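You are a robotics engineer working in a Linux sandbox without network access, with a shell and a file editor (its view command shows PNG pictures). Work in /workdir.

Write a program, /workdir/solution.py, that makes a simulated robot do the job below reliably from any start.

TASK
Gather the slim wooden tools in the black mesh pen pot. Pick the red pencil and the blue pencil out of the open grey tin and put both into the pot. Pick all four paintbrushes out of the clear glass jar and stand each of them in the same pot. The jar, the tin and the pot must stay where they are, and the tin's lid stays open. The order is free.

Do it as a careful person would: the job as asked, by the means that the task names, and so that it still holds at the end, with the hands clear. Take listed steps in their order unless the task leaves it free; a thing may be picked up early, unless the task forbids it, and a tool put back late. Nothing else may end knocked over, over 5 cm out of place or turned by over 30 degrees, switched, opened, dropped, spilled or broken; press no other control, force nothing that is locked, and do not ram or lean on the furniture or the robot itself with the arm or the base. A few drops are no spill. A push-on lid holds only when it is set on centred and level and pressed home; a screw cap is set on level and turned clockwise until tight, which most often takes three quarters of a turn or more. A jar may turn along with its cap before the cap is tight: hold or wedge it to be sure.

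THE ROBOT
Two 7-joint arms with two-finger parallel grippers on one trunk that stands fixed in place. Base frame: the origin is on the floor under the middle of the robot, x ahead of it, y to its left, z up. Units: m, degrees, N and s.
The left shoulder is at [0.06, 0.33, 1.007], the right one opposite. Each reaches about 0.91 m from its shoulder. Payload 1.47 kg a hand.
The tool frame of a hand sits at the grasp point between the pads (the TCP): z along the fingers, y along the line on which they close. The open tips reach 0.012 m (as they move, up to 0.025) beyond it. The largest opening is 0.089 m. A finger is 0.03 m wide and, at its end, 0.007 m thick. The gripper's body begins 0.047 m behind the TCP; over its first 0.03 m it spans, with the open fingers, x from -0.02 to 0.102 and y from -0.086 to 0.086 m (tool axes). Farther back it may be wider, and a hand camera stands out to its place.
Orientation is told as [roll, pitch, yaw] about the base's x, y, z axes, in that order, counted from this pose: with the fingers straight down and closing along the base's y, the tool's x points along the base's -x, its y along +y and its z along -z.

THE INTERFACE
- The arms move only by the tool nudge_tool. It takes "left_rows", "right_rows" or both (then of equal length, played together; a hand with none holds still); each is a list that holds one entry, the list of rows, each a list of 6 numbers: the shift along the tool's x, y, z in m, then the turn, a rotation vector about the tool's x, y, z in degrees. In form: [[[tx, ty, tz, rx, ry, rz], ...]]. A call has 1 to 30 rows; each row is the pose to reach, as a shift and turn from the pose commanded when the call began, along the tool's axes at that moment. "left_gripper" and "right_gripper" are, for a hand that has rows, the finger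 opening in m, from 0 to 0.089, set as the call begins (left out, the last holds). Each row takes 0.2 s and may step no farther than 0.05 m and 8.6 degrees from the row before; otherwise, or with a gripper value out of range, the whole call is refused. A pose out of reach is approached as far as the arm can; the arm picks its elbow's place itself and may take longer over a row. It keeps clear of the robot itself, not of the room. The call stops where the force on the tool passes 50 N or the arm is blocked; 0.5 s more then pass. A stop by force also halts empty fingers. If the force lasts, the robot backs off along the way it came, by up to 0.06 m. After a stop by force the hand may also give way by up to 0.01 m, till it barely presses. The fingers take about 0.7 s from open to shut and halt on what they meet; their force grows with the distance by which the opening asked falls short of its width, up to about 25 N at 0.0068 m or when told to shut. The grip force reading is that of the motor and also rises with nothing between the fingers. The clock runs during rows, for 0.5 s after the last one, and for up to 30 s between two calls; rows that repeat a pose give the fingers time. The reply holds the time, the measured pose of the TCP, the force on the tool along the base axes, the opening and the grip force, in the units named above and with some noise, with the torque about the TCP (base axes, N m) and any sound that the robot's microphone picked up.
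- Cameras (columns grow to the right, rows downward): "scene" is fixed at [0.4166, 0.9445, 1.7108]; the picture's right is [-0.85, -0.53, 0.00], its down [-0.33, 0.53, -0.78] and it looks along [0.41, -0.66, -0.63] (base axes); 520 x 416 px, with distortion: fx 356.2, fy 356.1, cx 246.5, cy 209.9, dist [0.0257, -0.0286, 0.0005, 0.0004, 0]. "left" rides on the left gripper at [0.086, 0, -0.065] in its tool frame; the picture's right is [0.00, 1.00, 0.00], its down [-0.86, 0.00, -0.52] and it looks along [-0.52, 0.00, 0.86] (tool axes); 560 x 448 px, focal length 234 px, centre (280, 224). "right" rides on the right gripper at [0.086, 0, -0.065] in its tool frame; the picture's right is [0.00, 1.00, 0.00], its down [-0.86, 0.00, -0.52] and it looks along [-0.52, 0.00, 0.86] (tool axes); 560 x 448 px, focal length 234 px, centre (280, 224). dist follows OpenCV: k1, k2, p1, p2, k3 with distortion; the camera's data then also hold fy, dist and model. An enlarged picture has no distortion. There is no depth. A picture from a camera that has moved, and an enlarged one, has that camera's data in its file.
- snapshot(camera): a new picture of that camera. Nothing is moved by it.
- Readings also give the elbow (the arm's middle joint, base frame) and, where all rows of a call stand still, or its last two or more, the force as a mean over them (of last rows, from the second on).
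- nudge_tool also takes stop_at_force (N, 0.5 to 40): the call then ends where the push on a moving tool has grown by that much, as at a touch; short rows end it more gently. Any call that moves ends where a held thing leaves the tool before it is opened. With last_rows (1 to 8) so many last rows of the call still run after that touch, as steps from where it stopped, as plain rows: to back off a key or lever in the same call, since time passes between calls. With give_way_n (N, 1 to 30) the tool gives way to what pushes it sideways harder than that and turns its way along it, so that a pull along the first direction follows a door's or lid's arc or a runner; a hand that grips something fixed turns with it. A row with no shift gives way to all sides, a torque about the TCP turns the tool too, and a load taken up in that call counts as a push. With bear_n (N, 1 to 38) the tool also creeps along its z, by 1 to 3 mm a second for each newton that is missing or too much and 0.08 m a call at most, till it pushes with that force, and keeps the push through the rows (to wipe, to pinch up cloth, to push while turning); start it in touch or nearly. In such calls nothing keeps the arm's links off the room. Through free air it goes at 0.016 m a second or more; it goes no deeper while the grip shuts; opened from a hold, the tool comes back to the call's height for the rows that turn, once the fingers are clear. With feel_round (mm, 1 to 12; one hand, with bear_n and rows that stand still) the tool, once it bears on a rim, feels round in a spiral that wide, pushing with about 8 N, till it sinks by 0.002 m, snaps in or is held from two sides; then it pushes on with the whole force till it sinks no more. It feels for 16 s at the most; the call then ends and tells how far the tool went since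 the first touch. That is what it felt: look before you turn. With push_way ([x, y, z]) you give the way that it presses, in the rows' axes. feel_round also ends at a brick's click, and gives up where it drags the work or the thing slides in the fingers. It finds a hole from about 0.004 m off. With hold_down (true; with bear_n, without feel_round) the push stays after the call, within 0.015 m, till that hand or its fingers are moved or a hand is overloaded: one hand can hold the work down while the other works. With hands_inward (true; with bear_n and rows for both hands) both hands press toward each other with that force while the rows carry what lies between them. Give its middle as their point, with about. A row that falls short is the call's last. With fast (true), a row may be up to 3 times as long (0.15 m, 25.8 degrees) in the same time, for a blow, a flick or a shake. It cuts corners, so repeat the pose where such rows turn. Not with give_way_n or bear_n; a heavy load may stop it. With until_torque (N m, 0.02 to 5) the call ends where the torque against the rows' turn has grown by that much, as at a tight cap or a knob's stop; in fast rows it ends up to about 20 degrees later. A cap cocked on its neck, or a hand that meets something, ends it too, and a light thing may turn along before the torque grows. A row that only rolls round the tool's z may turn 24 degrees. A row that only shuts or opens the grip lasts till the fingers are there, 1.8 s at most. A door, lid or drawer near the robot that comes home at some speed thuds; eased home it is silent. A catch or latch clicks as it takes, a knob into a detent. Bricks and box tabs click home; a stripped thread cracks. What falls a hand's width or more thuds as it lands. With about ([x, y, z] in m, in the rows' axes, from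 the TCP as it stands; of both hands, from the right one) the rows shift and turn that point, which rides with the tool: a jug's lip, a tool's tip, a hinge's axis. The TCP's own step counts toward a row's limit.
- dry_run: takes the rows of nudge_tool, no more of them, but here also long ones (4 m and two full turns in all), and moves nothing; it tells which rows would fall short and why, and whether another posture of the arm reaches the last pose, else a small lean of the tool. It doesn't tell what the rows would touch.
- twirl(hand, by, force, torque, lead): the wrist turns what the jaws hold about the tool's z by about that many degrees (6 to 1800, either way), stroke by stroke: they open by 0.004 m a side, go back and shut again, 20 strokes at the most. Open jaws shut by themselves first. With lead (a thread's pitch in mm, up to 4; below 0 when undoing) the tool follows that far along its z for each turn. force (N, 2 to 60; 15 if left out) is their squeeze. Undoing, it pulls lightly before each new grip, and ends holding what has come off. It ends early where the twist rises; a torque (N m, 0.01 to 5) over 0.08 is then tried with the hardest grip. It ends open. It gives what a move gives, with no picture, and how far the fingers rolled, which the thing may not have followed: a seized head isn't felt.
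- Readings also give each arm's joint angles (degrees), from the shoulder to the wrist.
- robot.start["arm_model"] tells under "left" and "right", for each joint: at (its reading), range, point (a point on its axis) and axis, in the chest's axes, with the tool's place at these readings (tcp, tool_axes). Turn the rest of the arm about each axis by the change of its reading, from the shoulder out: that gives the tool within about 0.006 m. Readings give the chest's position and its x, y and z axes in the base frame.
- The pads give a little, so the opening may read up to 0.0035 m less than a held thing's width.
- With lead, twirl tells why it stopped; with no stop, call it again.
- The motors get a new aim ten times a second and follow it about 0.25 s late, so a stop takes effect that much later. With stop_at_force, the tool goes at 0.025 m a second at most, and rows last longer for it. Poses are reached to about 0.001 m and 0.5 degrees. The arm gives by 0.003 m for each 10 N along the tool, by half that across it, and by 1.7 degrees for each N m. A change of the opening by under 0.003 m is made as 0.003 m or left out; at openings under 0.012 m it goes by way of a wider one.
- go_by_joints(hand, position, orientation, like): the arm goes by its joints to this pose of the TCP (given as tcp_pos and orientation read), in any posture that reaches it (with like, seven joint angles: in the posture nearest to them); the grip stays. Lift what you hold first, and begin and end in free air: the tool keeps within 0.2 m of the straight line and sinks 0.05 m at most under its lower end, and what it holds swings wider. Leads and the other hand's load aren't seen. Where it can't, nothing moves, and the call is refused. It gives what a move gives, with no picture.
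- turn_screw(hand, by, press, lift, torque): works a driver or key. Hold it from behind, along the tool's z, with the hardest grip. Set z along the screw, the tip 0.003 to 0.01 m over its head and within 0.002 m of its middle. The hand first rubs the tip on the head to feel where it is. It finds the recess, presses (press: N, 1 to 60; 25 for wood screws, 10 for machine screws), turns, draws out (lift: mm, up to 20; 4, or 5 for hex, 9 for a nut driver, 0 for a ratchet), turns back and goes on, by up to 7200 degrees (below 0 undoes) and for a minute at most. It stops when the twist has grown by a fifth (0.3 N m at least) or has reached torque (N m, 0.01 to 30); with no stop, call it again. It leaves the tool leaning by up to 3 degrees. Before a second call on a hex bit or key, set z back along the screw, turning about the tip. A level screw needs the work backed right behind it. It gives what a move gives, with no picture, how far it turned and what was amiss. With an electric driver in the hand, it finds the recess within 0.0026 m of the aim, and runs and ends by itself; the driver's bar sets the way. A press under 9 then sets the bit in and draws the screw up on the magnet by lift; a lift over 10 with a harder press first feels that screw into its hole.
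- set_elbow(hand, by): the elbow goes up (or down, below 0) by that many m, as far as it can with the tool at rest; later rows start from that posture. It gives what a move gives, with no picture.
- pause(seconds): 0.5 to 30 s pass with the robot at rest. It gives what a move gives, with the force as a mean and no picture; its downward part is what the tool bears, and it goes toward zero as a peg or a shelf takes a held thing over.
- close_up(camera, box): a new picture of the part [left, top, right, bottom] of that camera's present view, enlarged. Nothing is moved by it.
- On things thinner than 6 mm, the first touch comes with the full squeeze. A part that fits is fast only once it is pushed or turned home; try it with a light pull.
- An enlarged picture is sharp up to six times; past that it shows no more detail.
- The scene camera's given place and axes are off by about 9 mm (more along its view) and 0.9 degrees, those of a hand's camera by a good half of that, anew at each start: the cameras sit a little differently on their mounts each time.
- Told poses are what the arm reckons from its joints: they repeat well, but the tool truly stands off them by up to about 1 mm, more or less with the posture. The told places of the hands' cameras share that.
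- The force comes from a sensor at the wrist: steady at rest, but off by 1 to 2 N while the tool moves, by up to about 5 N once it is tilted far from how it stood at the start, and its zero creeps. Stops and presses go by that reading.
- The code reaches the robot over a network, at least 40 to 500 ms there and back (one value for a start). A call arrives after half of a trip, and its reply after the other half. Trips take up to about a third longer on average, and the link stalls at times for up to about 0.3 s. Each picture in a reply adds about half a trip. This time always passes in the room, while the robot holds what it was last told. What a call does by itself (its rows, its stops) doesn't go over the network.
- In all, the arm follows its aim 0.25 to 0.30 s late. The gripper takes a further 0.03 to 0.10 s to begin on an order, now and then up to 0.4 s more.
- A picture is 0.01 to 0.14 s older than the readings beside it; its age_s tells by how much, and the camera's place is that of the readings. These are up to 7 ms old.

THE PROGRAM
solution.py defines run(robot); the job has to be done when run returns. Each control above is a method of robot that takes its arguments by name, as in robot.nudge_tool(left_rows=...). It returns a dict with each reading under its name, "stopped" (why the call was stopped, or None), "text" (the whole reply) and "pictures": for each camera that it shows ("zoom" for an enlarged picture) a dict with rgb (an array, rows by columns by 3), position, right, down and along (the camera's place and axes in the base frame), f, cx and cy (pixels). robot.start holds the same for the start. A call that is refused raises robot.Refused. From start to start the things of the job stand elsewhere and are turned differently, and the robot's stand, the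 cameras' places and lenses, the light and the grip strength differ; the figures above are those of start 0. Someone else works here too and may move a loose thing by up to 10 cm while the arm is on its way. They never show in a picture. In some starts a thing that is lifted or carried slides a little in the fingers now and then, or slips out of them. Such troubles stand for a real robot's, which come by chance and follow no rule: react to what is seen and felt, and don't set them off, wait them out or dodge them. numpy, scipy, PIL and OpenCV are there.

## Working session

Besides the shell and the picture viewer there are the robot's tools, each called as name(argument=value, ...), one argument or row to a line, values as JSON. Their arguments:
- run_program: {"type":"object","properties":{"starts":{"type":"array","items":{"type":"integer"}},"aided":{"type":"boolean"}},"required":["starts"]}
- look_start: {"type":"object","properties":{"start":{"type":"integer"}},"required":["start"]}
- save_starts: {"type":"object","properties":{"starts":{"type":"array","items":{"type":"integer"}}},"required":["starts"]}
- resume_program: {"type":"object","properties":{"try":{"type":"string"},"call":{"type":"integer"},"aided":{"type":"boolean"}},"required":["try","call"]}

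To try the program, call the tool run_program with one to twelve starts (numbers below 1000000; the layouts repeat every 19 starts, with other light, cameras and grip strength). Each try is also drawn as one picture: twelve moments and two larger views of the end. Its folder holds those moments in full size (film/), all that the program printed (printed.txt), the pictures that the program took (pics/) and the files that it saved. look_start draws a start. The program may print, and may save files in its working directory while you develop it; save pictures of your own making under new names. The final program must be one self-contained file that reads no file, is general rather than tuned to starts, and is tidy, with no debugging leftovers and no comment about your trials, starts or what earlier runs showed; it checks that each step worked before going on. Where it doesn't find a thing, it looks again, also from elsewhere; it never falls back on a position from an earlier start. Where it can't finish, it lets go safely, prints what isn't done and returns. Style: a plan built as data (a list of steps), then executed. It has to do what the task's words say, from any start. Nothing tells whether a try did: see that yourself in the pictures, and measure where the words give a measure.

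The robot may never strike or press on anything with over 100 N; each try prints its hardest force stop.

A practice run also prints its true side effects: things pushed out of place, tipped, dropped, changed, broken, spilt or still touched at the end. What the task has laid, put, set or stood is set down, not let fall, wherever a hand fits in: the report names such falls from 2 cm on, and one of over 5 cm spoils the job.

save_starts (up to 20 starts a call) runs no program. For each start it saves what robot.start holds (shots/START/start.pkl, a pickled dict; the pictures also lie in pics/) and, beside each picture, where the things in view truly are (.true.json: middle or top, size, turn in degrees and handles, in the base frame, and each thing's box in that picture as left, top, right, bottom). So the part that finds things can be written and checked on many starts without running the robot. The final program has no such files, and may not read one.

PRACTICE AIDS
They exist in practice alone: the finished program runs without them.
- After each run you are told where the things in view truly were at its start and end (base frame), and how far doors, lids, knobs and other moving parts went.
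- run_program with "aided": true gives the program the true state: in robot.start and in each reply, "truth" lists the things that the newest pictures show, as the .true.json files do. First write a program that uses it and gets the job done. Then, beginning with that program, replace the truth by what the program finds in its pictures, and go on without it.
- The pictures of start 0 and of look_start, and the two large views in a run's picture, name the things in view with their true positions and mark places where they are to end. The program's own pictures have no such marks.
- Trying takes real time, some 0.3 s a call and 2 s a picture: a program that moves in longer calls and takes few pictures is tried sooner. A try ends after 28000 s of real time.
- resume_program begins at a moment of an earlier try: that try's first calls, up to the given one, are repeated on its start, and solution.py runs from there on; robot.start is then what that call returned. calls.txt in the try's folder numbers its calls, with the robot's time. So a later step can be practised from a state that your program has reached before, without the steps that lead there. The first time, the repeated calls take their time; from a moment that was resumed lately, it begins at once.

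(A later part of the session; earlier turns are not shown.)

```bash
cd /workdir; cat src/70_job.py
```

```text
# ---------------------------------------------------------------- the job

HIGHEST_TABLE = 0.82
SURVEY = [(0.52, 0.20, 0, 0, 150), (0.60, 0.16, 0, 0, 90), (0.62, 0.24, 0, 25, 0),   # x, y, heading, tilt, spin
          (0.58, 0.20, 0, 0, -90), (0.50, 0.27, -80, 40, 0)]
RIM_CLEAR_ENOUGH, TIN_CLEAR_ENOUGH = 0.2, 0.5
LIES_FLAT = 0.6   # a pencil that fits the tin's floor worse than this leans on something
ELSEWHERE = np.array([[0.03, 0.0, 0], [0.03, -0.24, 0], [0.22, -0.10, 0], [0.03, -0.52, 0], [0.22, -0.38, 0], [0.08, 0.22, 0]])
AWKWARD = 10   # the cost of a grasp from which on more room is made for it first
TRIES = 16


def outline(base, radius, height):
    return np.vstack([ring(base, radius / 2, 8), ring(base + UP * height, radius, 8)])


def sorts(*kinds):
    return [(kind, colour) for kind in kinds for colour in kind.colours]


class Job:
    """The robot's two hands and what it knows of the table."""

    def __init__(self, robot):
        self.hands = left, right = Hand(robot, "left"), Hand(robot, "right")
        left.other, right.other = right, left
        self.world = World(table=HIGHEST_TABLE)
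        self.surveyed = False
        self.lost = []        # tools that are not accounted for, where they last were
        self.setbacks = 0     # in the present step
        self.tried = []       # the grasp poses of the present step
        self.failed_placings = 0   # with the present grip

    # ---- looking

    def nearer_hand(self, point):
        return min(self.hands, key=lambda hand: length(hand.kinematics.shoulder - point))

    def park(self, hand):
        goal = pointing([0.42, 0.45 * hand.side, 1.17], -60 * hand.side, 15)
        if length(goal[:3, 3] - hand.pose[:3, 3]) > 0.01:
            hand.travel(self.world, goal)

    def bring(self, hand, goal, *onward):
        """Takes a hand to the goal, and the other one away if it is in the way there or of the poses after it."""
        poses = [goal, *onward]
        crowded = hand.room_from_other(poses, hand.kinematics.postures(poses)[0]).min() < MARGIN
        if crowded or not hand.try_travel(self.world, goal):
            self.park(hand.other)
            hand.travel(self.world, goal)

    def post(self, hand):
        """Has a hand watch the pot from the side, out of the other hand's way."""
        target = self.world.pot + UP * 0.15
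        azimuth, sight = watch_azimuth(hand, self.world), target - hand.camera[:3, 3]
        if hand.held or hand.faces(target) and 0.36 < length(sight) < 0.5 and angle_between(sight * [1, 1, 0], level(azimuth)) < 18:
            return
        if not hand.other.held:
            self.park(hand.other)
        if not hand.go_and_see(self.world, target, azimuth, 32, 0.40):
            raise Trouble(f"the {hand.name} hand finds no place to watch the pot from")

    def look(self, hand, target, points, elevation, sides):
        """Enlarged pictures of the points from several sides, and from other sides after each setback."""
        self.post(hand.other)
        bearing, pictures = azimuth_of(target - hand.kinematics.shoulder) + (0, 20, -20)[self.setbacks % 3], []
        for side in sides:
            if hand.go_and_see(self.world, target, bearing - side * hand.side, elevation, 0.32):
                pictures.append(hand.picture(points))
        if len(pictures) < 2:
            raise Trouble(f"the {hand.name} hand finds no places to look from")
        return pictures + ([hand.other.picture(points)] if hand.other.faces(target) else [])

    def unexplained(self, pictures):
        """The pictures less what the tin hides and what the known tools account for."""
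        log("looked", pictures)
        for stick in self.world.sticks:
            pictures = [p.apart_from(stick) for p in pictures]
        return [behind_tin(p, self.world.tin) for p in pictures]

    def not_there(self, name):
        self.surveyed = False
        return Trouble(f"the {name} is not where it was")

    def look_into(self, hand, name, score, radius):
        """Finds the pot or the jar anew: its base, and the pictures of it."""
        base = getattr(self.world, name)
        for _ in range(2):
            pictures = self.look(hand, base + UP * 0.14, outline(base, radius, TALLEST - 0.02), 45, (60, 15, -30))
            found, clarity = find_vessel(pictures, score, self.world.table, around(base, 0.11), 0.003)
            log("vessel", score, found, clarity)
            if clarity < RIM_CLEAR_ENOUGH:
                raise self.not_there(name)
            base, moved = found, length(found - base)
            if moved < 0.035:
                break
        return base, pictures

    def look_at_pot(self, hand):
        base, pictures = self.look_into(hand, "pot", pot_score, 0.10)
        self.world = replace(self.world.without(*self.world.potted), pot=base)
        found = find_sticks(self.unexplained(pictures), column(base, 0.11, 0.03, 0.22), sorts(PENCIL, BRUSH))
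        log("sticks", "pot", found)
        self.world = self.world.plus(*filter(self.world.in_pot, found))

    def look_at_jar(self):
        base, pictures = self.look_into(self.nearer_hand(self.world.jar), "jar", jar_score, 0.08)
        self.world = replace(self.world.without(*filter(self.world.in_jar, self.world.sticks)), jar=base)
        found = find_sticks(self.unexplained(pictures), column(base, 0.065, 0.02, 0.24), sorts(BRUSH))
        log("sticks", "jar", found)
        self.world = self.world.plus(*filter(self.world.in_jar, found))

    def look_at_tin(self):
        world, centre = self.world, self.world.tin[:3, 3]
        pictures = self.look(self.nearer_hand(centre), centre, outline(centre, 0.15, 0.06), 66, (65, -65))
        tin, clarity = refine_tin(pictures, world.tin, 0.009)
        log("vessel", refine_tin, tin[:3, 3], clarity)
        if clarity < TIN_CLEAR_ENOUGH:
            raise self.not_there("tin")
        self.world = replace(world.without(*filter(world.in_tin, world.sticks)), tin=tin)
        floor = plan_grid(world.floor(centre) + PENCIL.radius, 0.001, around(centre, 0.11)).reshape(-1, 3)
        found = find_sticks(self.unexplained(pictures), floor, sorts(PENCIL), UP)
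        log("sticks", "tin", found)
        self.world = self.world.plus(*[s for s in found if self.world.in_tin(s) and s.score > LIES_FLAT])

    def look_around(self, points, wanted):
        """Looks for loose tools that lie or lean anywhere among these points."""
        base = np.r_[points.mean(0)[:2], self.world.table]
        pictures = self.look(self.nearer_hand(base), base, points, 62, (60, 0, -60))
        space = column(base, length((points - base)[:, :2]).max(), 0.004, 0.14, 0.0025)
        found = find_sticks(self.unexplained(pictures), space, wanted)
        log("sticks", "around", found)
        return [s for s in found if not self.world.in_pot(s) and min(s.foot[2], s.top[2]) > self.world.table - 0.015]

    def search(self, kind, colours, place):
        """Looks for a stray tool around a place: from afar for any painted shaft, then from close by for the tool."""
        shafts = [(PENCIL, colour) for colour in dict.fromkeys(colours)]
        for shaft in self.look_around(ring(np.r_[place[:2], self.world.table], 0.24, 8), shafts):
            for stick in self.look_around(shaft.at(np.array([-0.07, 0.24])), [(kind, shaft.colour)]):
                self.world = self.world.plus(stick)
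                return

    def survey(self):
        """Finds the table and the three vessels, and what is in the jar and the pot."""
        pictures, elsewhere = [], 0.03 * (self.setbacks % 3)
        for hand in self.hands:
            self.park(hand.other)
            for x, y, heading, tilt, spin in SURVEY:
                spot = [x - elsewhere, (y + elsewhere) * hand.side, 1.16 + elsewhere]
                hand.travel(self.world, pointing(spot, heading * hand.side, tilt, spin * hand.side))
                pictures.append(hand.picture())
        table = calibrate(self.hands, pictures)
        for hand in self.hands:
            hand.cast = colour_cast([p for p in pictures if p.hand is hand], table)
        pot, pot_clarity = find_vessel(pictures, pot_score, table, BENCH, 0.005)
        jar, jar_clarity = find_bunch(pictures, table)
        tin, tin_clarity = find_tin(pictures, table)
        log("survey", table, pot, pot_clarity, jar, jar_clarity, tin, tin_clarity)
        if pot_clarity < 0.1 or jar_clarity < 0.03 or tin_clarity < 0.25:
            raise Trouble("the pot, the jar and the tin are not all seen")
        self.world, self.surveyed = World(table, pot, jar, tin), True
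        self.look_at_jar()
        self.look_at_pot(self.nearer_hand(pot))

    # ---- taking a tool

    def aim_at(self, grasp):
        """Makes sure by the hand's own picture that the stick has not been moved; returns the grasp, corrected."""
        world, hand, stick, sideways = self.world, grasp.hand, grasp.stick, grasp.pose[:3, 1]
        pictures = [behind_tin(hand.picture(stick.at(line(0, stick.kind.length, 0.05))), world.tin)]
        seen = align_stick(pictures, stick, 0.002, np.cross(sideways, stick.axis))
        grip = (grasp.pose[:3, 3] - stick.foot) @ stick.axis
        off = (seen.at(grip) - stick.at(grip)) @ sideways
        log("aim", seen, off, 0)
        if seen.score > 0.3 and abs(off) < 0.005:
            return replace(grasp, pose=shifted(grasp.pose, off * sideways))
        if world.in_jar(stick):   # seen from its end a brush shows poorly, but the jar's rim then shows well
            base, clarity = find_vessel(pictures, jar_score, world.table, around(world.jar, 0.03), 0.002)
            log("vessel", jar_score, base, clarity)
            if clarity > RIM_CLEAR_ENOUGH and length(base - world.jar) < 0.006:
                return grasp
        raise Trouble(f"the {stick.name} has been moved")

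    def roll(self, stick):
        """Rolls a lying stick away from what hems it in, if there is a way; tells whether there was."""
        rolling = best_rolling(self.hands, self.world, stick)
        if rolling is None:
            return False
        reach, stroke = rolling
        log("raking", reach)
        hand = reach.hand
        self.park(hand.other)
        hand.travel(self.world, reach.back(APPROACH))
        hand.way_back = hand.aim
        hand.set_opening(0.0)
        hand.go_straight(reach.back(0.006), 0.01, stop_at_force=6)
        log("stroke", mm(stroke))
        if hand.touch(reach.back(-0.004)):
            down = (-UP @ hand.aim[:3, :3]).tolist()
            hand.play(straight([hand.aim, shifted(hand.aim, stroke)], 0.001), bear_n=2.0, push_way=down)
            hand.aim = hand.pose
        hand.way_back = shifted(hand.aim, -APPROACH * hand.aim[:3, 2])
        hand.back_out()
        return True

    def make_room(self, sticks, urgent):
        """Moves one of these sticks to where it is easier to take, if there is a way; tells whether there was."""
        if any(self.roll(stick) for stick in sticks):
            return True
        grasp = any_grasp(self.hands, self.world, sticks, self.tried) if urgent else None
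        if grasp:
            self.take(grasp)
            self.lay_down(grasp.hand)
        return grasp is not None

    def take(self, grasp):
        """Grips a stick and draws it clear."""
        log("grasp", grasp)
        hand, stick, lift = grasp.hand, grasp.stick, way_out(self.world, grasp.stick)
        self.tried.append(grasp.pose)
        self.post(hand.other)
        self.bring(hand, grasp.back(grasp.approach), grasp.pose, shifted(grasp.pose, lift))
        self.aim_at(grasp)
        hand.way_back = hand.aim
        hand.go_straight(grasp.back(NEAR), opening=WIDE)
        grasp = self.aim_at(grasp)
        if lowest_point(grasp.pose[None])[0] < self.world.floor(grasp.pose[:3, 3]) + 0.001:
            hand.go_straight(grasp.back(0.005), 0.01, stop_at_force=6)
            hand.touch(grasp.back(-0.005))
            hand.play([shifted(hand.aim, -0.0005 * UP)] * 2)
        else:
            hand.go_straight(grasp.pose, 0.01, stop_at_force=6)
        hand.set_opening(0.0)
        if not 1.1 * stick.kind.radius < hand.opening < 2.6 * stick.kind.radius:
            if hand.opening > EMPTY:
                hand.set_opening(max(WIDE, hand.opening + 0.006))
            raise Trouble(f"the fingers did not close on the {stick.name} alone")
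        hand.held, self.world, self.failed_placings = grasp.held, self.world.without(stick), 0
        hand.way_back = shifted(hand.aim, lift)
        hand.go_straight(hand.way_back, 0.015)
        hand.way_back = None

    # ---- standing it in the pot

    def check_load(self, hand, slide):
        """Measures where the pot stands and how the held stick lies in the fingers."""
        world, load = self.world, hand.held.moved(hand.pose)
        points = np.vstack([outline(world.pot, 0.07, POT_HEIGHT), ring(load.top, 0.03, 4), ring(load.foot, 0.05, 4)])
        pictures = [behind_tin(eye.picture(points), world.tin) for eye in (hand.other, hand)]
        base, clarity = find_vessel(pictures, pot_score, world.table, around(world.pot, 0.11), 0.003)
        held = fit_in_hand(pictures[:1], hand, slide)
        log("load", hand, held, base, clarity)
        if clarity < RIM_CLEAR_ENOUGH / 2 or held.score < CLEAR_ENOUGH:
            raise Trouble("the pot and the held tool are not both seen")
        self.world, hand.held = world.with_pot_at(base), held

    def place(self, hand):
        """Lowers the held stick into the pot until it stands there, and lets go."""
        places = slots(self.world, hand.held)[6 * self.failed_placings:]
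        planned = next(placings(hand, self.world, hand.held, places), None)
        if planned is None:
            raise Trouble(f"there is no way to stand the {hand.held.name} in the pot")
        log("placing", planned)
        pot = self.world.pot
        self.bring(hand, planned.over_rim(HOVER), planned.pose, planned.back(RETREAT))
        self.post(hand.other)
        hand.way_back = hand.aim
        for slide, lower_to in ((0.05, lambda reach: reach.over_rim(0.012)), (0.015, lambda reach: reach.pose)):
            self.check_load(hand, slide)
            if length(self.world.pot - pot) > 0.012 or length(hand.held.foot - planned.held.foot) > 0.025:
                raise Trouble("the pot or the held tool has moved")
            goal = lower_to(planned.corrected(hand.held, self.world.pot - pot))
            hand.play(straight([hand.aim, goal], 0.01) + [goal], stop_at_force=4)
            if hand.opening < EMPTY:
                raise Trouble(f"the {hand.held.name} slipped out")
        self.check_load(hand, 0.0)
        stick = hand.held.moved(hand.pose)
        if not self.world.in_pot(stick) or stick.foot[2] > self.world.table + POT_FLOOR + 0.018:
            raise Trouble(f"the {stick.name} did not go down into the pot")
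        before = len(self.world.potted)
        self.let_go(hand)
        self.look_at_pot(hand)
        if len(self.world.potted) > before:
            self.lost.pop(0)

    def lose(self, hand):
        """Notes where a stick left a hand."""
        self.lost, hand.held = [hand.held.moved(hand.pose)] + self.lost, None

    def let_go(self, hand):
        """Opens the fingers and draws them straight back."""
        self.lose(hand)
        hand.way_back = shifted(hand.aim, -RETREAT * hand.aim[:3, 2])
        hand.set_opening(LOOSE)
        hand.back_out()

    def lay_down(self, hand):
        """Lays the held stick on the free table, from where it can be taken anew; failing that, on what is under it."""
        self.park(hand.other)
        reached = (goal for goal in layings(hand, self.world)[:5] if hand.try_travel(self.world, shifted(goal, 0.05 * UP)))
        goal = next(reached, shifted(hand.aim, (self.world.table - hand.aim[2, 3]) * UP))
        hand.play(straight([hand.aim, goal], 0.005), stop_at_force=4)
        self.let_go(hand)

    # ---- the steps

    def take_stock(self, kind):
        """Finds anew the tools of the kind that are not in the pot."""
        strays = list(filter(self.world.astray, self.world.outside(kind)))
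        self.world, self.lost = self.world.without(*strays), strays + self.lost
        self.look_at_tin() if kind is PENCIL else self.look_at_jar()
        for stick in self.lost[:3]:
            if stick.kind is kind and self.world.missing(kind):
                self.search(kind, [stick.colour], stick.middle)
        if self.world.missing(kind) and not self.world.outside(kind):
            home = self.world.tin[:3, 3] if kind is PENCIL else self.world.jar
            self.search(kind, kind.colours, home + ELSEWHERE[self.setbacks % len(ELSEWHERE)] * [1, np.sign(home[1]), 1])
        if not self.world.missing(kind):
            self.lost = [stick for stick in self.lost if stick.kind is not kind]

    def fetch(self, sticks):
        """Takes the handiest of these sticks; returns the hand."""
        if not sticks:
            raise Trouble("it is not seen")
        grasp = best_grasp(self.hands, self.world, sticks, self.tried)
        if (grasp is None or grasp.cost > AWKWARD) and self.make_room(sticks, grasp is None) or grasp is None:
            raise Trouble(f"there is no room to take the {sticks[0].name}")
        self.take(grasp)
        return grasp.hand

    def gathered(self, kind, count):
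        potted = sum(s.kind is kind for s in self.world.potted)
        return potted >= count and len(self.world.outside(kind)) <= kind.count - count

    def gather(self, kind, count):
        """Sees to it that this many tools of the kind stand in the pot."""
        hand = next((hand for hand in self.hands if hand.held), None)
        if hand and (self.failed_placings >= 3 or not self.surveyed):
            self.lay_down(hand)
            hand = None
        if not self.surveyed:
            self.survey()
        elif self.setbacks:
            self.look_at_pot(hand.other if hand else self.nearer_hand(self.world.pot))
        if not hand:
            self.take_stock(kind)
        if hand or not self.gathered(kind, count):
            self.place(hand or self.fetch(self.world.outside(kind)))
        if not self.gathered(kind, count):
            raise Trouble("it is not seen standing in the pot")

    def recover(self):
        """After a setback, brings the hands out into free air; a tool that is still held stays held."""
        self.setbacks += 1
        for hand in self.hands:
            if hand.held and hand.opening < EMPTY:
                self.lose(hand)
            self.failed_placings += bool(hand.held)
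            hand.back_out()

    def withdraw(self):
        """Leaves both hands empty and clear of the things."""
        for hand in self.hands:
            if hand.held:
                self.lay_down(hand)
        for hand in self.hands[::(-1) ** self.setbacks]:
            self.park(hand)


PLAN = [
    ("find the pot, the jar and the tin", Job.survey, ()),
    *[(f"put pencil {n} of 2 into the pot", Job.gather, (PENCIL, n)) for n in (1, 2)],
    *[(f"stand paintbrush {n} of 4 in the pot", Job.gather, (BRUSH, n)) for n in (1, 2, 3, 4)],
    ("take the hands away", Job.withdraw, ()),
]


def run(robot):
    job = Job(robot)
    for title, action, arguments in PLAN:
        log("step", title, job)
        job.setbacks, job.tried = 0, []
        while job.setbacks < TRIES:
            try:
                action(job, *arguments)
                break
            except (Trouble, robot.Refused, ValueError) as trouble:
                log("TROUBLE", trouble)
                reason = str(trouble)
                job.recover()
        else:
            print(f"Not done: {title}: {reason}")
```

```bash
cd /workdir; cat src/55_sticks.py src/60_choose.py
```

```text
# ---------------------------------------------------------------- finding pencils and brushes

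CLEAR_ENOUGH = 0.4


def stripe_score(pictures, material, stations, radii, feet, axes):
    """How well a stripe of a material shows at these stations on each line, from 0 to 1."""
    radius = radii[:, None]
    points = feet[:, None] + stations[:, None] * axes[:, None]
    total, weight = 0.0, 0.0
    for p in pictures:
        pixels, step = sideways(p, points, axes[:, None])
        edge = radius + 0.001 + 1.5 * p.range / p.f
        left, right, *inside = (pick(p.maps[material], pixels + step * offset)
                                for offset in (-edge, edge, -0.6 * radius, 0.0, 0.6 * radius))
        ridge = np.mean(inside, 0) - 0.4 * np.minimum(left, right) - 0.3 * (left + right)   # it may have one neighbour
        side_on = length(np.cross(unit(points - p.camera[:3, 3]), axes[:, None]))
        share = p.shows(points) * side_on * radii / radii.sum()
        total, weight = total + (ridge * share).sum(1), weight + share.sum(1)
    return total / np.maximum(weight, 0.3 * min(len(pictures), 3))


def paint_score(pictures, kind, colour, feet, axes):
    stations = np.linspace(kind.paint[0] + 0.004, kind.paint[1] - 0.004, 24)
    return stripe_score(pictures, colour, stations, np.interp(stations, *kind.profile), feet, axes)


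def head_score(pictures, feet, axes):
    material, begin, end = BRUSH.mark
    return stripe_score(pictures, material, np.linspace(begin + 0.002, end - 0.002, 6), np.linspace(0.0035, 0.002, 6), feet, axes)


def stick_score(pictures, kind, colour, feet, axes):
    """The shafts of pencils and brushes are much alike, and run together in a bunch; the heads stand apart."""
    paint = paint_score(pictures, kind, colour, feet, axes)
    return paint + 0.4 * head_score(pictures, feet, axes) if kind is BRUSH else paint


def slide_into_place(pictures, stick, reach, either_way):
    """The stick moved along its own line to where its ends are seen, and how well they fit."""
    kind, cell = stick.kind, 0.001
    marks = np.arange(-reach - 0.02, kind.length + reach + 0.02, cell)
    points = stick.at(marks)[:, None]

    def profile(material):
        def ridge(p):
            pixels, step = sideways(p, points, stick.axis)
            left, middle, right = (pick(p.maps[material], pixels + step * k * 0.007) for k in (-1, 0, 1))
            return middle - np.minimum(left, right) - 0.3
        return average(pictures, points, ridge, 0.5 * len(pictures))

    own = np.arange(-0.02, kind.length + 0.02, cell)
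    painted = (own > kind.paint[0]) & (own < kind.paint[1])
    material, begin, end = kind.mark
    templates = [(profile(stick.colour), np.where(painted, np.interp(own, *kind.profile) / kind.radius, -1.0)),
                 (profile(material), 2.0 * ((own > begin) & (own < end)))]
    fits = [sum(np.correlate(seen, template[::way], "valid") for seen, template in templates)
            for way in ((1, -1) if either_way else (1,))]
    way, shift = np.unravel_index(np.argmax(fits), np.shape(fits))
    return replace(stick, foot=stick.at(shift * cell - reach + way * kind.length), axis=stick.axis * (1 - 2 * way))


def align_stick(pictures, stick, step, within=None):
    """The stick moved sideways onto the shaft that the pictures show, square to `within` if that is given."""
    ways = np.array(across(stick.axis) if within is None else [unit(np.cross(within, stick.axis))])
    neck = stick.at(stick.kind.paint[1])

    def lines(values):
        feet = stick.foot + values[:, :len(ways)] @ ways
        return feet, unit(neck + values[:, len(ways):] @ ways - feet)
    best, score = climb(lambda v: stick_score(pictures, stick.kind, stick.colour, *lines(v)),
                        np.zeros(2 * len(ways)), np.full(2 * len(ways), step), 3)
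    (foot,), (axis,) = lines(best[None])
    return replace(stick, foot=foot, axis=axis, score=score)


def fit_stick(pictures, stick, within=None, reach=0.02, either_way=False):
    """The stick near this one that the pictures show best."""
    for step in (0.002, 0.001):
        stick = align_stick(pictures, slide_into_place(pictures, stick, reach, either_way), step, within)
    return stick


def fit_in_hand(pictures, hand, slide):
    """How the stick now lies between the pads, in the tool frame; it may have swung there, and slid this far."""
    held, pads = hand.held, UP * (fingertip(hand.opening) - 0.008)
    grip = (pads - held.foot) @ held.axis
    swings, depths = lattice(np.arange(-60, 60.1, 1.0), np.arange(-0.016, 0.0161, 0.002), [0]).reshape(-1, 3).T[:2]
    axes = Rotation.from_rotvec(np.outer(swings, [0, 1, 0]), degrees=True).apply(held.axis)
    feet = held.at(grip) + np.outer(depths, UP) - grip * axes
    feet, axes = carry(hand.pose, feet), axes @ hand.pose[:3, :3].T
    best = (paint_score(pictures, held.kind, held.colour, feet, axes) - 0.002 * np.abs(swings)).argmax()
    stick = fit_stick(pictures, replace(held, foot=feet[best], axis=axes[best]), hand.pose[:3, 1], slide)
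    return stick.moved(np.linalg.inv(hand.pose))


def likely_lines(points, weights, count):
    """Lines through many of the points, as (a point, direction); the best first."""
    chance = np.random.default_rng(0)
    for _ in range(count):
        if len(points) < 12:
            return
        some = chance.permutation(len(points))[:1500]
        a, b = points[chance.choice(some, (2, 600))]
        apart = length(b - a) > 0.03
        if not apart.any():
            return
        a, ways = a[apart], unit((b - a)[apart])
        offsets = points[some] - a[:, None]
        along = np.einsum("lpi,li->lp", offsets, ways)
        near = ((offsets ** 2).sum(-1) - along ** 2 < 0.004 ** 2) & (np.abs(along) < 0.15)
        best = (near @ weights[some]).argmax()
        members = points[some][near[best]]
        centre = members.mean(0)
        way = np.linalg.svd(members - centre, full_matrices=False)[2][0]
        yield centre, way
        rest = (length(np.cross(points - centre, way)) > 0.007) | (length(points - centre) > 0.15)
        points, weights = points[rest], weights[rest]


def cloud(pictures, space, material):
    """The points of a space at which the pictures agree best that there is this material, and their votes."""
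    seen = np.array([p.sample(p.maps[material], space) for p in pictures])
    some = seen.sum(0) > 0.6 * min(2, len(pictures))
    space, seen = space[some], seen[:, some]
    shown = np.array([p.shows(space) for p in pictures])
    votes = (seen * shown).sum(0) / np.maximum(shown.sum(0), min(2, len(pictures)))
    likely = votes > max(0.45, np.sort(votes)[-4000:].min(initial=1))
    return space[likely], votes[likely]


def brush_guesses(pictures, colour, handles, heads):
    """Brushes on the best of many lines from a cloud of handle points to a cloud of bristle points."""
    if not len(handles[0]) or not len(heads[0]):
        return []
    chance = np.random.default_rng(0)
    low, high = (points[chance.choice(len(points), 30000, p=votes ** 6 / (votes ** 6).sum())]
                 for points, votes in (handles, heads))
    apart = np.flatnonzero(np.abs(length(high - low) - 0.13) < 0.06)[:1500]
    if not len(apart):
        return []
    axes = unit(high[apart] - low[apart])
    feet = high[apart] - np.mean(BRUSH.mark[1:]) * axes
    best = np.argsort(-stick_score(pictures, BRUSH, colour, feet, axes))[:2]
    return [Stick(BRUSH, colour, feet[i], axes[i]) for i in best]


def convincing(pictures, stick):
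    feet, axes = stick.foot[None], stick.axis[None]
    paint, head = paint_score(pictures, stick.kind, stick.colour, feet, axes)[0], head_score(pictures, feet, axes)[0]
    log("fit", stick, paint, head)
    return paint > CLEAR_ENOUGH and (stick.kind is PENCIL or head > 0.25)


def likely_sticks(pictures, space, kind, colour, within):
    """Sticks of this kind and colour that the pictures show in a space; several may be the same one."""
    points, votes = shafts = cloud(pictures, space, colour)
    if kind is BRUSH:
        guesses = brush_guesses(pictures, colour, shafts, cloud(pictures, space, "bristle"))
        fits = [fit_stick(pictures, guess, within) for guess in guesses]
    else:
        fits = [fit_stick(pictures, Stick(kind, colour, centre - way * kind.length / 2, way), within, 0.09, True)
                for centre, way in likely_lines(points, votes ** 3, 2)]
    return [stick for stick in fits if convincing(pictures, stick)]


def find_sticks(pictures, space, wanted, within=None):
    """Up to one stick for each wanted (kind, colour) in a space; each claims its pixels, the brushes first."""
    found = []
    for kind in (BRUSH, PENCIL):
        colours = [colour for sort, colour in wanted if sort is kind]
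        while fits := [stick for colour in dict.fromkeys(colours)
                       for stick in likely_sticks(pictures, space, kind, colour, within)]:
            best = max(fits, key=lambda stick: stick.score)
            found.append(best)
            colours.remove(best.colour)
            pictures = [p.apart_from(best) for p in pictures]
    return found


def column(base, radius, low, high, cell=0.002):
    """Points that fill an upright cylinder."""
    span = np.arange(-radius, radius, cell)
    points = lattice(span, span, np.arange(low, high, 2 * cell)).reshape(-1, 3)
    return base + points[length(points[:, :2]) < radius]
# ---------------------------------------------------------------- choosing how to take a tool and how to stand it in the pot

FINGER_THICKNESS = 0.007
PAD_WIDTH, PAD_SHORT = 0.032, 0.001       # the pads end this far short of the tips
WIDE, SHUT, LOOSE = 0.015, 0.008, 0.022   # finger openings: round a tool, on it, and to let it go
EMPTY = 0.002                             # shut fingers that read less than this hold nothing
APPROACH, NEAR, RETREAT, HOVER = 0.13, 0.05, 0.09, 0.05


@dataclass(frozen=True, eq=False)
class Reach:
    """A pose for a hand, with the stick as it then is in the room and in the tool frame."""
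    hand: Hand
    pose: np.ndarray
    posture: np.ndarray
    stick: Stick
    held: Stick
    cost: float

    def back(self, distance):
        """The pose this far back along the fingers."""
        return shifted(self.pose, -distance * self.pose[:3, 2])

    @cached_property
    def approach(self):
        """How far back along the fingers the arm gets, up to the distance from which it likes to go in."""
        return next((d for d in (APPROACH, 0.09, NEAR) if self.hand.can_go(self, self.back(d))), 0.0)

    def corrected(self, held, shift):
        """The same for a stick that lies otherwise in the hand and a place that has shifted."""
        T = shifted(self.pose, shift) @ hold_frame(self.held) @ np.linalg.inv(hold_frame(held))
        return replace(self, pose=T, stick=held.moved(T), held=held)

    def over_rim(self, height):
        """The pose drawn out along the stick until its foot is this high over the pot's rim."""
        return shifted(self.pose, self.stick.axis / self.stick.axis[2] * (POT_HEIGHT - POT_FLOOR + height))


def hold_frame(held):
    return frame(held.foot, [0, 1, 0], held.axis)


def all_round(stick, held, step):
    """The tool poses, all round the stick's axis, in which it lies in the hand as `held` does."""
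    rolls = np.array([pose(0 * UP, turn(UP, roll)) for roll in range(0, 360, step)])
    return frame(stick.foot, across(stick.axis)[0], stick.axis) @ rolls @ np.linalg.inv(hold_frame(held))


def swept(shape, way, distances):
    """The balls of a shape at each of these distances along a way."""
    return np.vstack([shape + np.r_[distance * way, 0] for distance in distances])


def crowding(world, shapes, give):
    """What it costs to take up this room. Vessels are kept clear of; loose tools may yield by `give`."""
    vessels = replace(world, sticks=()).room(shapes, table=False)
    tools = World(sticks=world.sticks).room(shapes, table=False)
    cost = 300 * lack(vessels, 0.008) + 300 * lack(tools, 0.004) + 500 * lack(tools, 0.0)
    return np.where((vessels > 0.002) & (tools > -give), cost, np.inf)


def pinching(world, poses):
    """What it costs that other things come near the space between the open pads, where they would be gripped too."""
    between = balls(lattice([-0.01, 0.01], [0.0], fingertip(SHUT) - np.array([0.007, 0.02, 0.035])), WIDE / 2)
    costs = np.where(replace(world, sticks=()).room(placed(poses, between), table=False) > 0, 0.0, np.inf)
    if not world.sticks:
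        return costs
    others = placed(np.linalg.inv(poses), np.vstack([stick.balls() for stick in world.sticks]))[..., :3]
    gap = box_distance(others - UP * (fingertip(SHUT) - 0.035), [PAD_WIDTH / 2, WIDE / 2, 0.035]).min(1)
    return costs + np.where(gap > 0.0015, 1500 * lack(gap, 0.007), np.inf)


def easiest(hand, world, poses, costs, count):
    """Of the cheapest poses, those that the arm reaches: (cost, index, posture), the best first."""
    facing = poses[:, :3, 2] @ unit((poses[0, :3, 3] - hand.kinematics.shoulder) * [1, 1, 0] - 0.4 * UP)
    chosen = np.argsort(costs - 2 * facing)[:count]
    postures, strain = hand.kinematics.postures(poses[chosen])
    arm = world.room(arm_balls(hand.kinematics, postures)[:, 7:])
    total = costs[chosen] + strain + np.where(arm > 0.01, 50 * lack(arm, 0.04), np.inf)
    return [(total[i], chosen[i], postures[i]) for i in np.argsort(total) if np.isfinite(total[i])]


def holds(stick, grip, bites):
    """Ways for a stick to lie between the pads, with the tips this far past its axis: (held stick, cost)."""
    for slant, bite, way in itertools.product((-12, 0, 12, 24, 36), bites, (1, -1)):
        sin, cos = np.sin(np.radians(slant)), np.cos(np.radians(slant))
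        axis = np.array([way * cos, 0, -sin])
        depth = fingertip(SHUT) - (bite - PAD_WIDTH / 2 * abs(sin)) / cos
        contact = (bite - PAD_SHORT) / max(abs(sin) * cos, 0.01)
        cost = 400 * lack(contact, 0.022) + 250 * lack(bite, 0.012) + 25 * abs(grip - stick.kind.grips[0]) + (way < 0)
        yield replace(stick, foot=depth * UP - grip * axis, axis=axis), cost


def lowest_point(poses):
    """The height of the lowest part of an open hand at each pose."""
    outer = WIDE / 2 + FINGER_THICKNESS
    tips = balls(lattice([-PAD_WIDTH / 2, PAD_WIDTH / 2], [-outer, outer], [fingertip(WIDE)]), 0.0)
    return (placed(poses, np.vstack([tips, hand_balls(WIDE)])) @ [0, 0, 1, -1]).min(1)


def way_out(world, stick):
    """The shift that takes a stick clear of everything around it."""
    standing = world.in_jar(stick) or world.in_pot(stick)
    way = stick.axis * np.sign(stick.axis[2]) if standing else UP
    distances = np.arange(0.05, 0.27 if standing else 0.13, 0.01)
    room = world.without(stick).room(placed([pose(d * way, np.eye(3)) for d in distances], stick.balls()))
    tight = room[:-1] < min(MARGIN, room.max())
    return way * distances[np.flatnonzero(np.r_[True, tight])[-1]]


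def grasp_poses(world, stick, grip):
    """Poses in which the open fingers are round a stick this far from its foot: (pose, held stick, cost)."""
    spot, open_hand = stick.at(grip), swept(hand_balls(WIDE), -UP, (0, 0.035))
    around, flat = world.without(stick).near(spot, 0.22), world.is_low(spot)
    for held, cost in holds(stick, grip, [stick.kind.radius] if flat else [0.005, 0.007, 0.010, 0.014]):
        poses = all_round(stick, held, 2 if flat else 6)
        height = lowest_point(poses) - world.floor(spot)
        fits = (poses[:, 2, 2] < 0.1) & (height > 0.002)
        if flat:
            fits = (poses[:, 2, 2] < 0) & (np.abs(poses[:, 2, 1]) < 0.16)
            poses[:, 2, 3] -= height
        if fits.any():
            poses = poses[fits]
            costs = (cost + flat * 25 * np.abs(poses[:, 2, 1]) + pinching(around, poses)
                     + crowding(around, placed(poses, open_hand), -0.002 if flat else 0.004))
            yield from ((T, held, c) for T, c in zip(poses, costs) if np.isfinite(c))


def grasps(hands, world, stick, grips):
    """Ways to take a stick at these distances from its foot, the best first."""
    options = [option for grip in grips for option in grasp_poses(world, stick, grip)]
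    if not options:
        return []
    poses, helds, costs = zip(*options)
    found = [Reach(hand, poses[i], posture, stick, helds[i], cost + 3 * lack(hand.side * stick.foot[1], 0.1))
             for hand in hands
             for cost, i, posture in easiest(hand, world, np.array(poses), np.array(costs), 250)]
    return sorted(found, key=lambda reach: reach.cost)


def into_the_open(world, stick):
    """The sideways shift that takes a lying stick to where the hand has more room for it."""
    def gain(way):
        shifts = np.outer(np.arange(0.0, 0.065, 0.002), way)
        spots = balls(stick.middle + shifts, 0.0)[:, None]
        vessels, tools = replace(world, sticks=()), World(sticks=world.without(stick).sticks)
        room = np.minimum(np.minimum(vessels.room(spots, table=False), 3 * tools.room(spots, table=False)), 0.06)
        return shifts[np.cumprod(np.diff(room) > 0.0005).sum()]
    side = unit(np.cross(stick.axis, UP))
    return max(gain(side), gain(-side), key=length)


def rolling_poses(stick, way):
    """Poses with shut fingertips on a lying stick: (pose, how far it rolls this way under them, cost)."""
    corners = lattice([-PAD_WIDTH / 2, PAD_WIDTH / 2], [-FINGER_THICKNESS, FINGER_THICKNESS], [fingertip(0.0)])
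    radius, closings = stick.kind.radius, (way, -way, stick.axis, -stick.axis)
    for lean, aside, closing in itertools.product(range(0, 40, 4), (0.0, -0.2, 0.2, -0.4, 0.4), closings):
        sin, cos = np.sin(np.radians(lean)), np.cos(np.radians(lean))
        T = frame(0 * UP, closing, aside * stick.axis - cos * UP - sin * way)
        tips = carry(T, corners.reshape(4, 3))
        low, rear, span = tips[:, 2].min(), (tips @ way).min(), np.ptp(tips @ way)
        along = tips[tips[:, 2] < low + 0.001].mean(0) @ stick.axis
        for overlap in np.arange(0.002, span - 0.004, 0.0015):
            rise = (radius - sin * (span - overlap)) / cos   # of the tips' lowest edge over the stick's axis
            roll = min(overlap + radius * sin, (rise + radius - 0.001) / max(sin, 0.01))
            if roll > 0.002:
                shift = stick.middle + (rise - low) * UP - (rear + overlap) * way - along * stick.axis
                yield shifted(T, shift), roll, 0.15 * lean + 6 * abs(aside)


def best_rolling(hands, world, stick):
    """How to roll a lying stick into the open: (reach, stroke), or None. It goes half as far as the hand."""
    shift = into_the_open(world, stick)
    if not world.is_low(stick.middle) or length(shift) < 0.008:
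        return None
    way, around = unit(shift), world.without(stick).near(stick.middle, 0.25)
    if around.tin is not None:   # the stick shows better than the wall where the wall cannot be
        around = replace(around, tin=shifted(around.tin, -way * lack(World(tin=around.tin).room(stick.balls(), False), 0)))
    shape = hand_balls(0.0)
    shape[shape[:, 2] > fingertip(0.0) - 0.012, 3] -= 0.002   # the very tips may touch a wall
    poses, rolls, costs = (np.array(column) for column in zip(*rolling_poses(stick, way)))
    strokes = np.outer(2 * np.minimum(rolls, length(shift)), way)
    free = [around.room(placed(poses, shape) + part * balls(strokes, 0.0)[:, None], False) > 0.002 for part in (0.25, 0.5, 0.75, 1)]
    strokes *= np.cumprod(free, 0).mean(0)[:, None]
    alone = World(sticks=around.sticks).room(placed(poses, hand_balls(0.0)), False) > 0.0015
    costs += crowding(around, placed(poses, swept(shape, -UP, (0, 0.03))), 0.0)
    costs += np.where(alone & free[0], 400 * lack(length(strokes), 0.045), np.inf)
    found = [(Reach(hand, poses[i], posture, stick, None, cost), strokes[i])
             for hand in hands for cost, i, posture in easiest(hand, world, poses, costs, 150)]
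    found.sort(key=lambda pair: pair[0].cost)
    return next(((reach, stroke) for reach, stroke in found if reach.approach == APPROACH), None)


def slots(world, stick):
    """The best places for a stick in the pot, leaning so that it has little left to settle: (stick, cost)."""
    feet = world.pot + UP * (POT_FLOOR + 0.003) + np.vstack([ring(0 * UP, 0.026, 16), ring(0 * UP, 0.013, 8)])
    mouths = world.pot + UP * POT_HEIGHT + ring(0 * UP, 0.025, 24)
    places = [replace(stick, foot=foot, axis=unit(mouth - foot)) for foot in feet for mouth in mouths
              if length((mouth - foot)[:2]) > 0.022]
    shapes = np.array([np.vstack([s.balls(), balls(s.at(np.arange(0.16, 0.36, 0.006)), 0.004)]) for s in places])
    axes = np.array([s.axis for s in places])
    away = unit(axes[:, :2]) @ unit(world.pot[:2])
    costs = 25 * (axes[:, 2] - axes[:, 2].min()) + 1.5 * (1 - away) + crowding(replace(world, pot=None), shapes, 0.008)
    return [(places[i], costs[i]) for i in np.argsort(costs)[:70] if np.isfinite(costs[i])]


def placings(hand, world, held, places):
    """Ways for a hand to stand the stick that it holds in one of these places, the best first."""
    shape = np.vstack([swept(hand_balls(LOOSE), -UP, (0, 0.035)), swept(hand_balls(SHUT), held.axis, (0.025, 0.05))])
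    around = world.near(world.pot + UP * 0.15, 0.22)
    sight = level(watch_azimuth(hand.other, world))
    options = []
    for place, cost in places:
        poses = all_round(place, held, 15)
        poses = poses[(poses[:, 2, 2] < 0.0) & (np.abs(poses[:, :3, 1] @ sight) > 0.45)]
        if len(poses):
            costs = cost + crowding(around, placed(poses, shape), 0.002) + 3 * lack(np.abs(poses[:, :3, 1] @ sight), 0.75)
            options += [(T, place, c) for T, c in zip(poses, costs) if np.isfinite(c)]
    if not options:
        return
    poses, sticks, costs = zip(*options)
    for cost, i, posture in easiest(hand, world, np.array(poses), np.array(costs), 200)[:40]:
        reach = Reach(hand, poses[i], posture, sticks[i], held, cost)
        if hand.can_go(reach, reach.over_rim(HOVER)) and hand.can_go(reach, reach.back(RETREAT)):
            yield reach


def layings(hand, world):
    """Poses in which a hand lays the stick that it holds on the free table between jar and tin, the best first."""
    way = unit(world.tin[:3, 3] - world.jar)
    spots = [spot + aside * np.cross(way, UP) for spot in line(world.jar, world.tin[:3, 3], 0.04) for aside in (-0.05, 0, 0.05)]
    sticks = [replace(hand.held, foot=spot + 0.006 * UP - axis * hand.held.kind.length / 2, axis=axis)
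              for spot in spots for axis in (way, -way)]
    poses = np.vstack([all_round(stick, hand.held, 15) for stick in sticks])
    poses = poses[poses[:, 2, 2] < -0.5]
    poses[:, 2, 3] += lack(lowest_point(poses), world.table + 0.002)
    costs = 200 * lack(world.room(placed(poses, hand.shape()), table=False), 0.04) + 10 * np.abs(poses[:, 2, 1])
    return [poses[i] for _, i, _ in easiest(hand, world, poses, costs, 100)]


def watch_azimuth(hand, world):
    """Which way a hand looks at the pot from its own side of the robot, past the tin's lid."""
    for aside in (65, 55, 45, 35):
        azimuth = azimuth_of(world.pot) - aside * hand.side
        sight = line(world.pot + UP * POT_HEIGHT, world.pot + UP * 0.36 - 0.34 * level(azimuth), 0.005)
        if tin_distance(sight, world.tin).min() > 0.025:
            break
    return azimuth


def ranked(options, tried):
    """The grasps, the best first; poses like those that were tried in vain cost more."""
    def repeats(grasp):
        return sum(length(step_between(T, grasp.pose) / np.repeat([0.01, 20], 3)) < 1 for T in tried)
    return sorted((replace(g, cost=g.cost + 2 * repeats(g)) for g in options), key=lambda g: g.cost)


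def can_lift(world, grasp):
    return grasp.approach > 0 and grasp.hand.can_go(grasp, shifted(grasp.pose, way_out(world, grasp.stick)))


def best_grasp(hands, world, sticks, tried):
    """The best way to take one of these sticks that also lets the hand stand it in the pot, or None."""
    places, ends, best = slots(world, sticks[0]), {}, (np.inf, None)
    for grasp in ranked([g for stick in sticks for g in grasps(hands, world, stick, stick.kind.grips)], tried):
        if len(ends) >= 10 and best[1]:
            break
        key = (grasp.hand, *grasp.held.axis.round(2))
        if key not in ends:
            ends[key] = next((p.cost for p in placings(grasp.hand, world.without(grasp.stick), grasp.held, places)), np.inf)
        if grasp.cost + ends[key] < best[0] and grasp.approach == APPROACH and can_lift(world, grasp):
            best = grasp.cost + ends[key], grasp
    return best[1]


def any_grasp(hands, world, sticks, tried):
    """The best way to take one of these sticks anywhere along its length, or None."""
    options = [g for s in sticks for g in grasps(hands, world, s, line(0.02, s.kind.paint[1], 0.02))]
    return next((grasp for grasp in ranked(options, tried) if can_lift(world, grasp)), None)
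```

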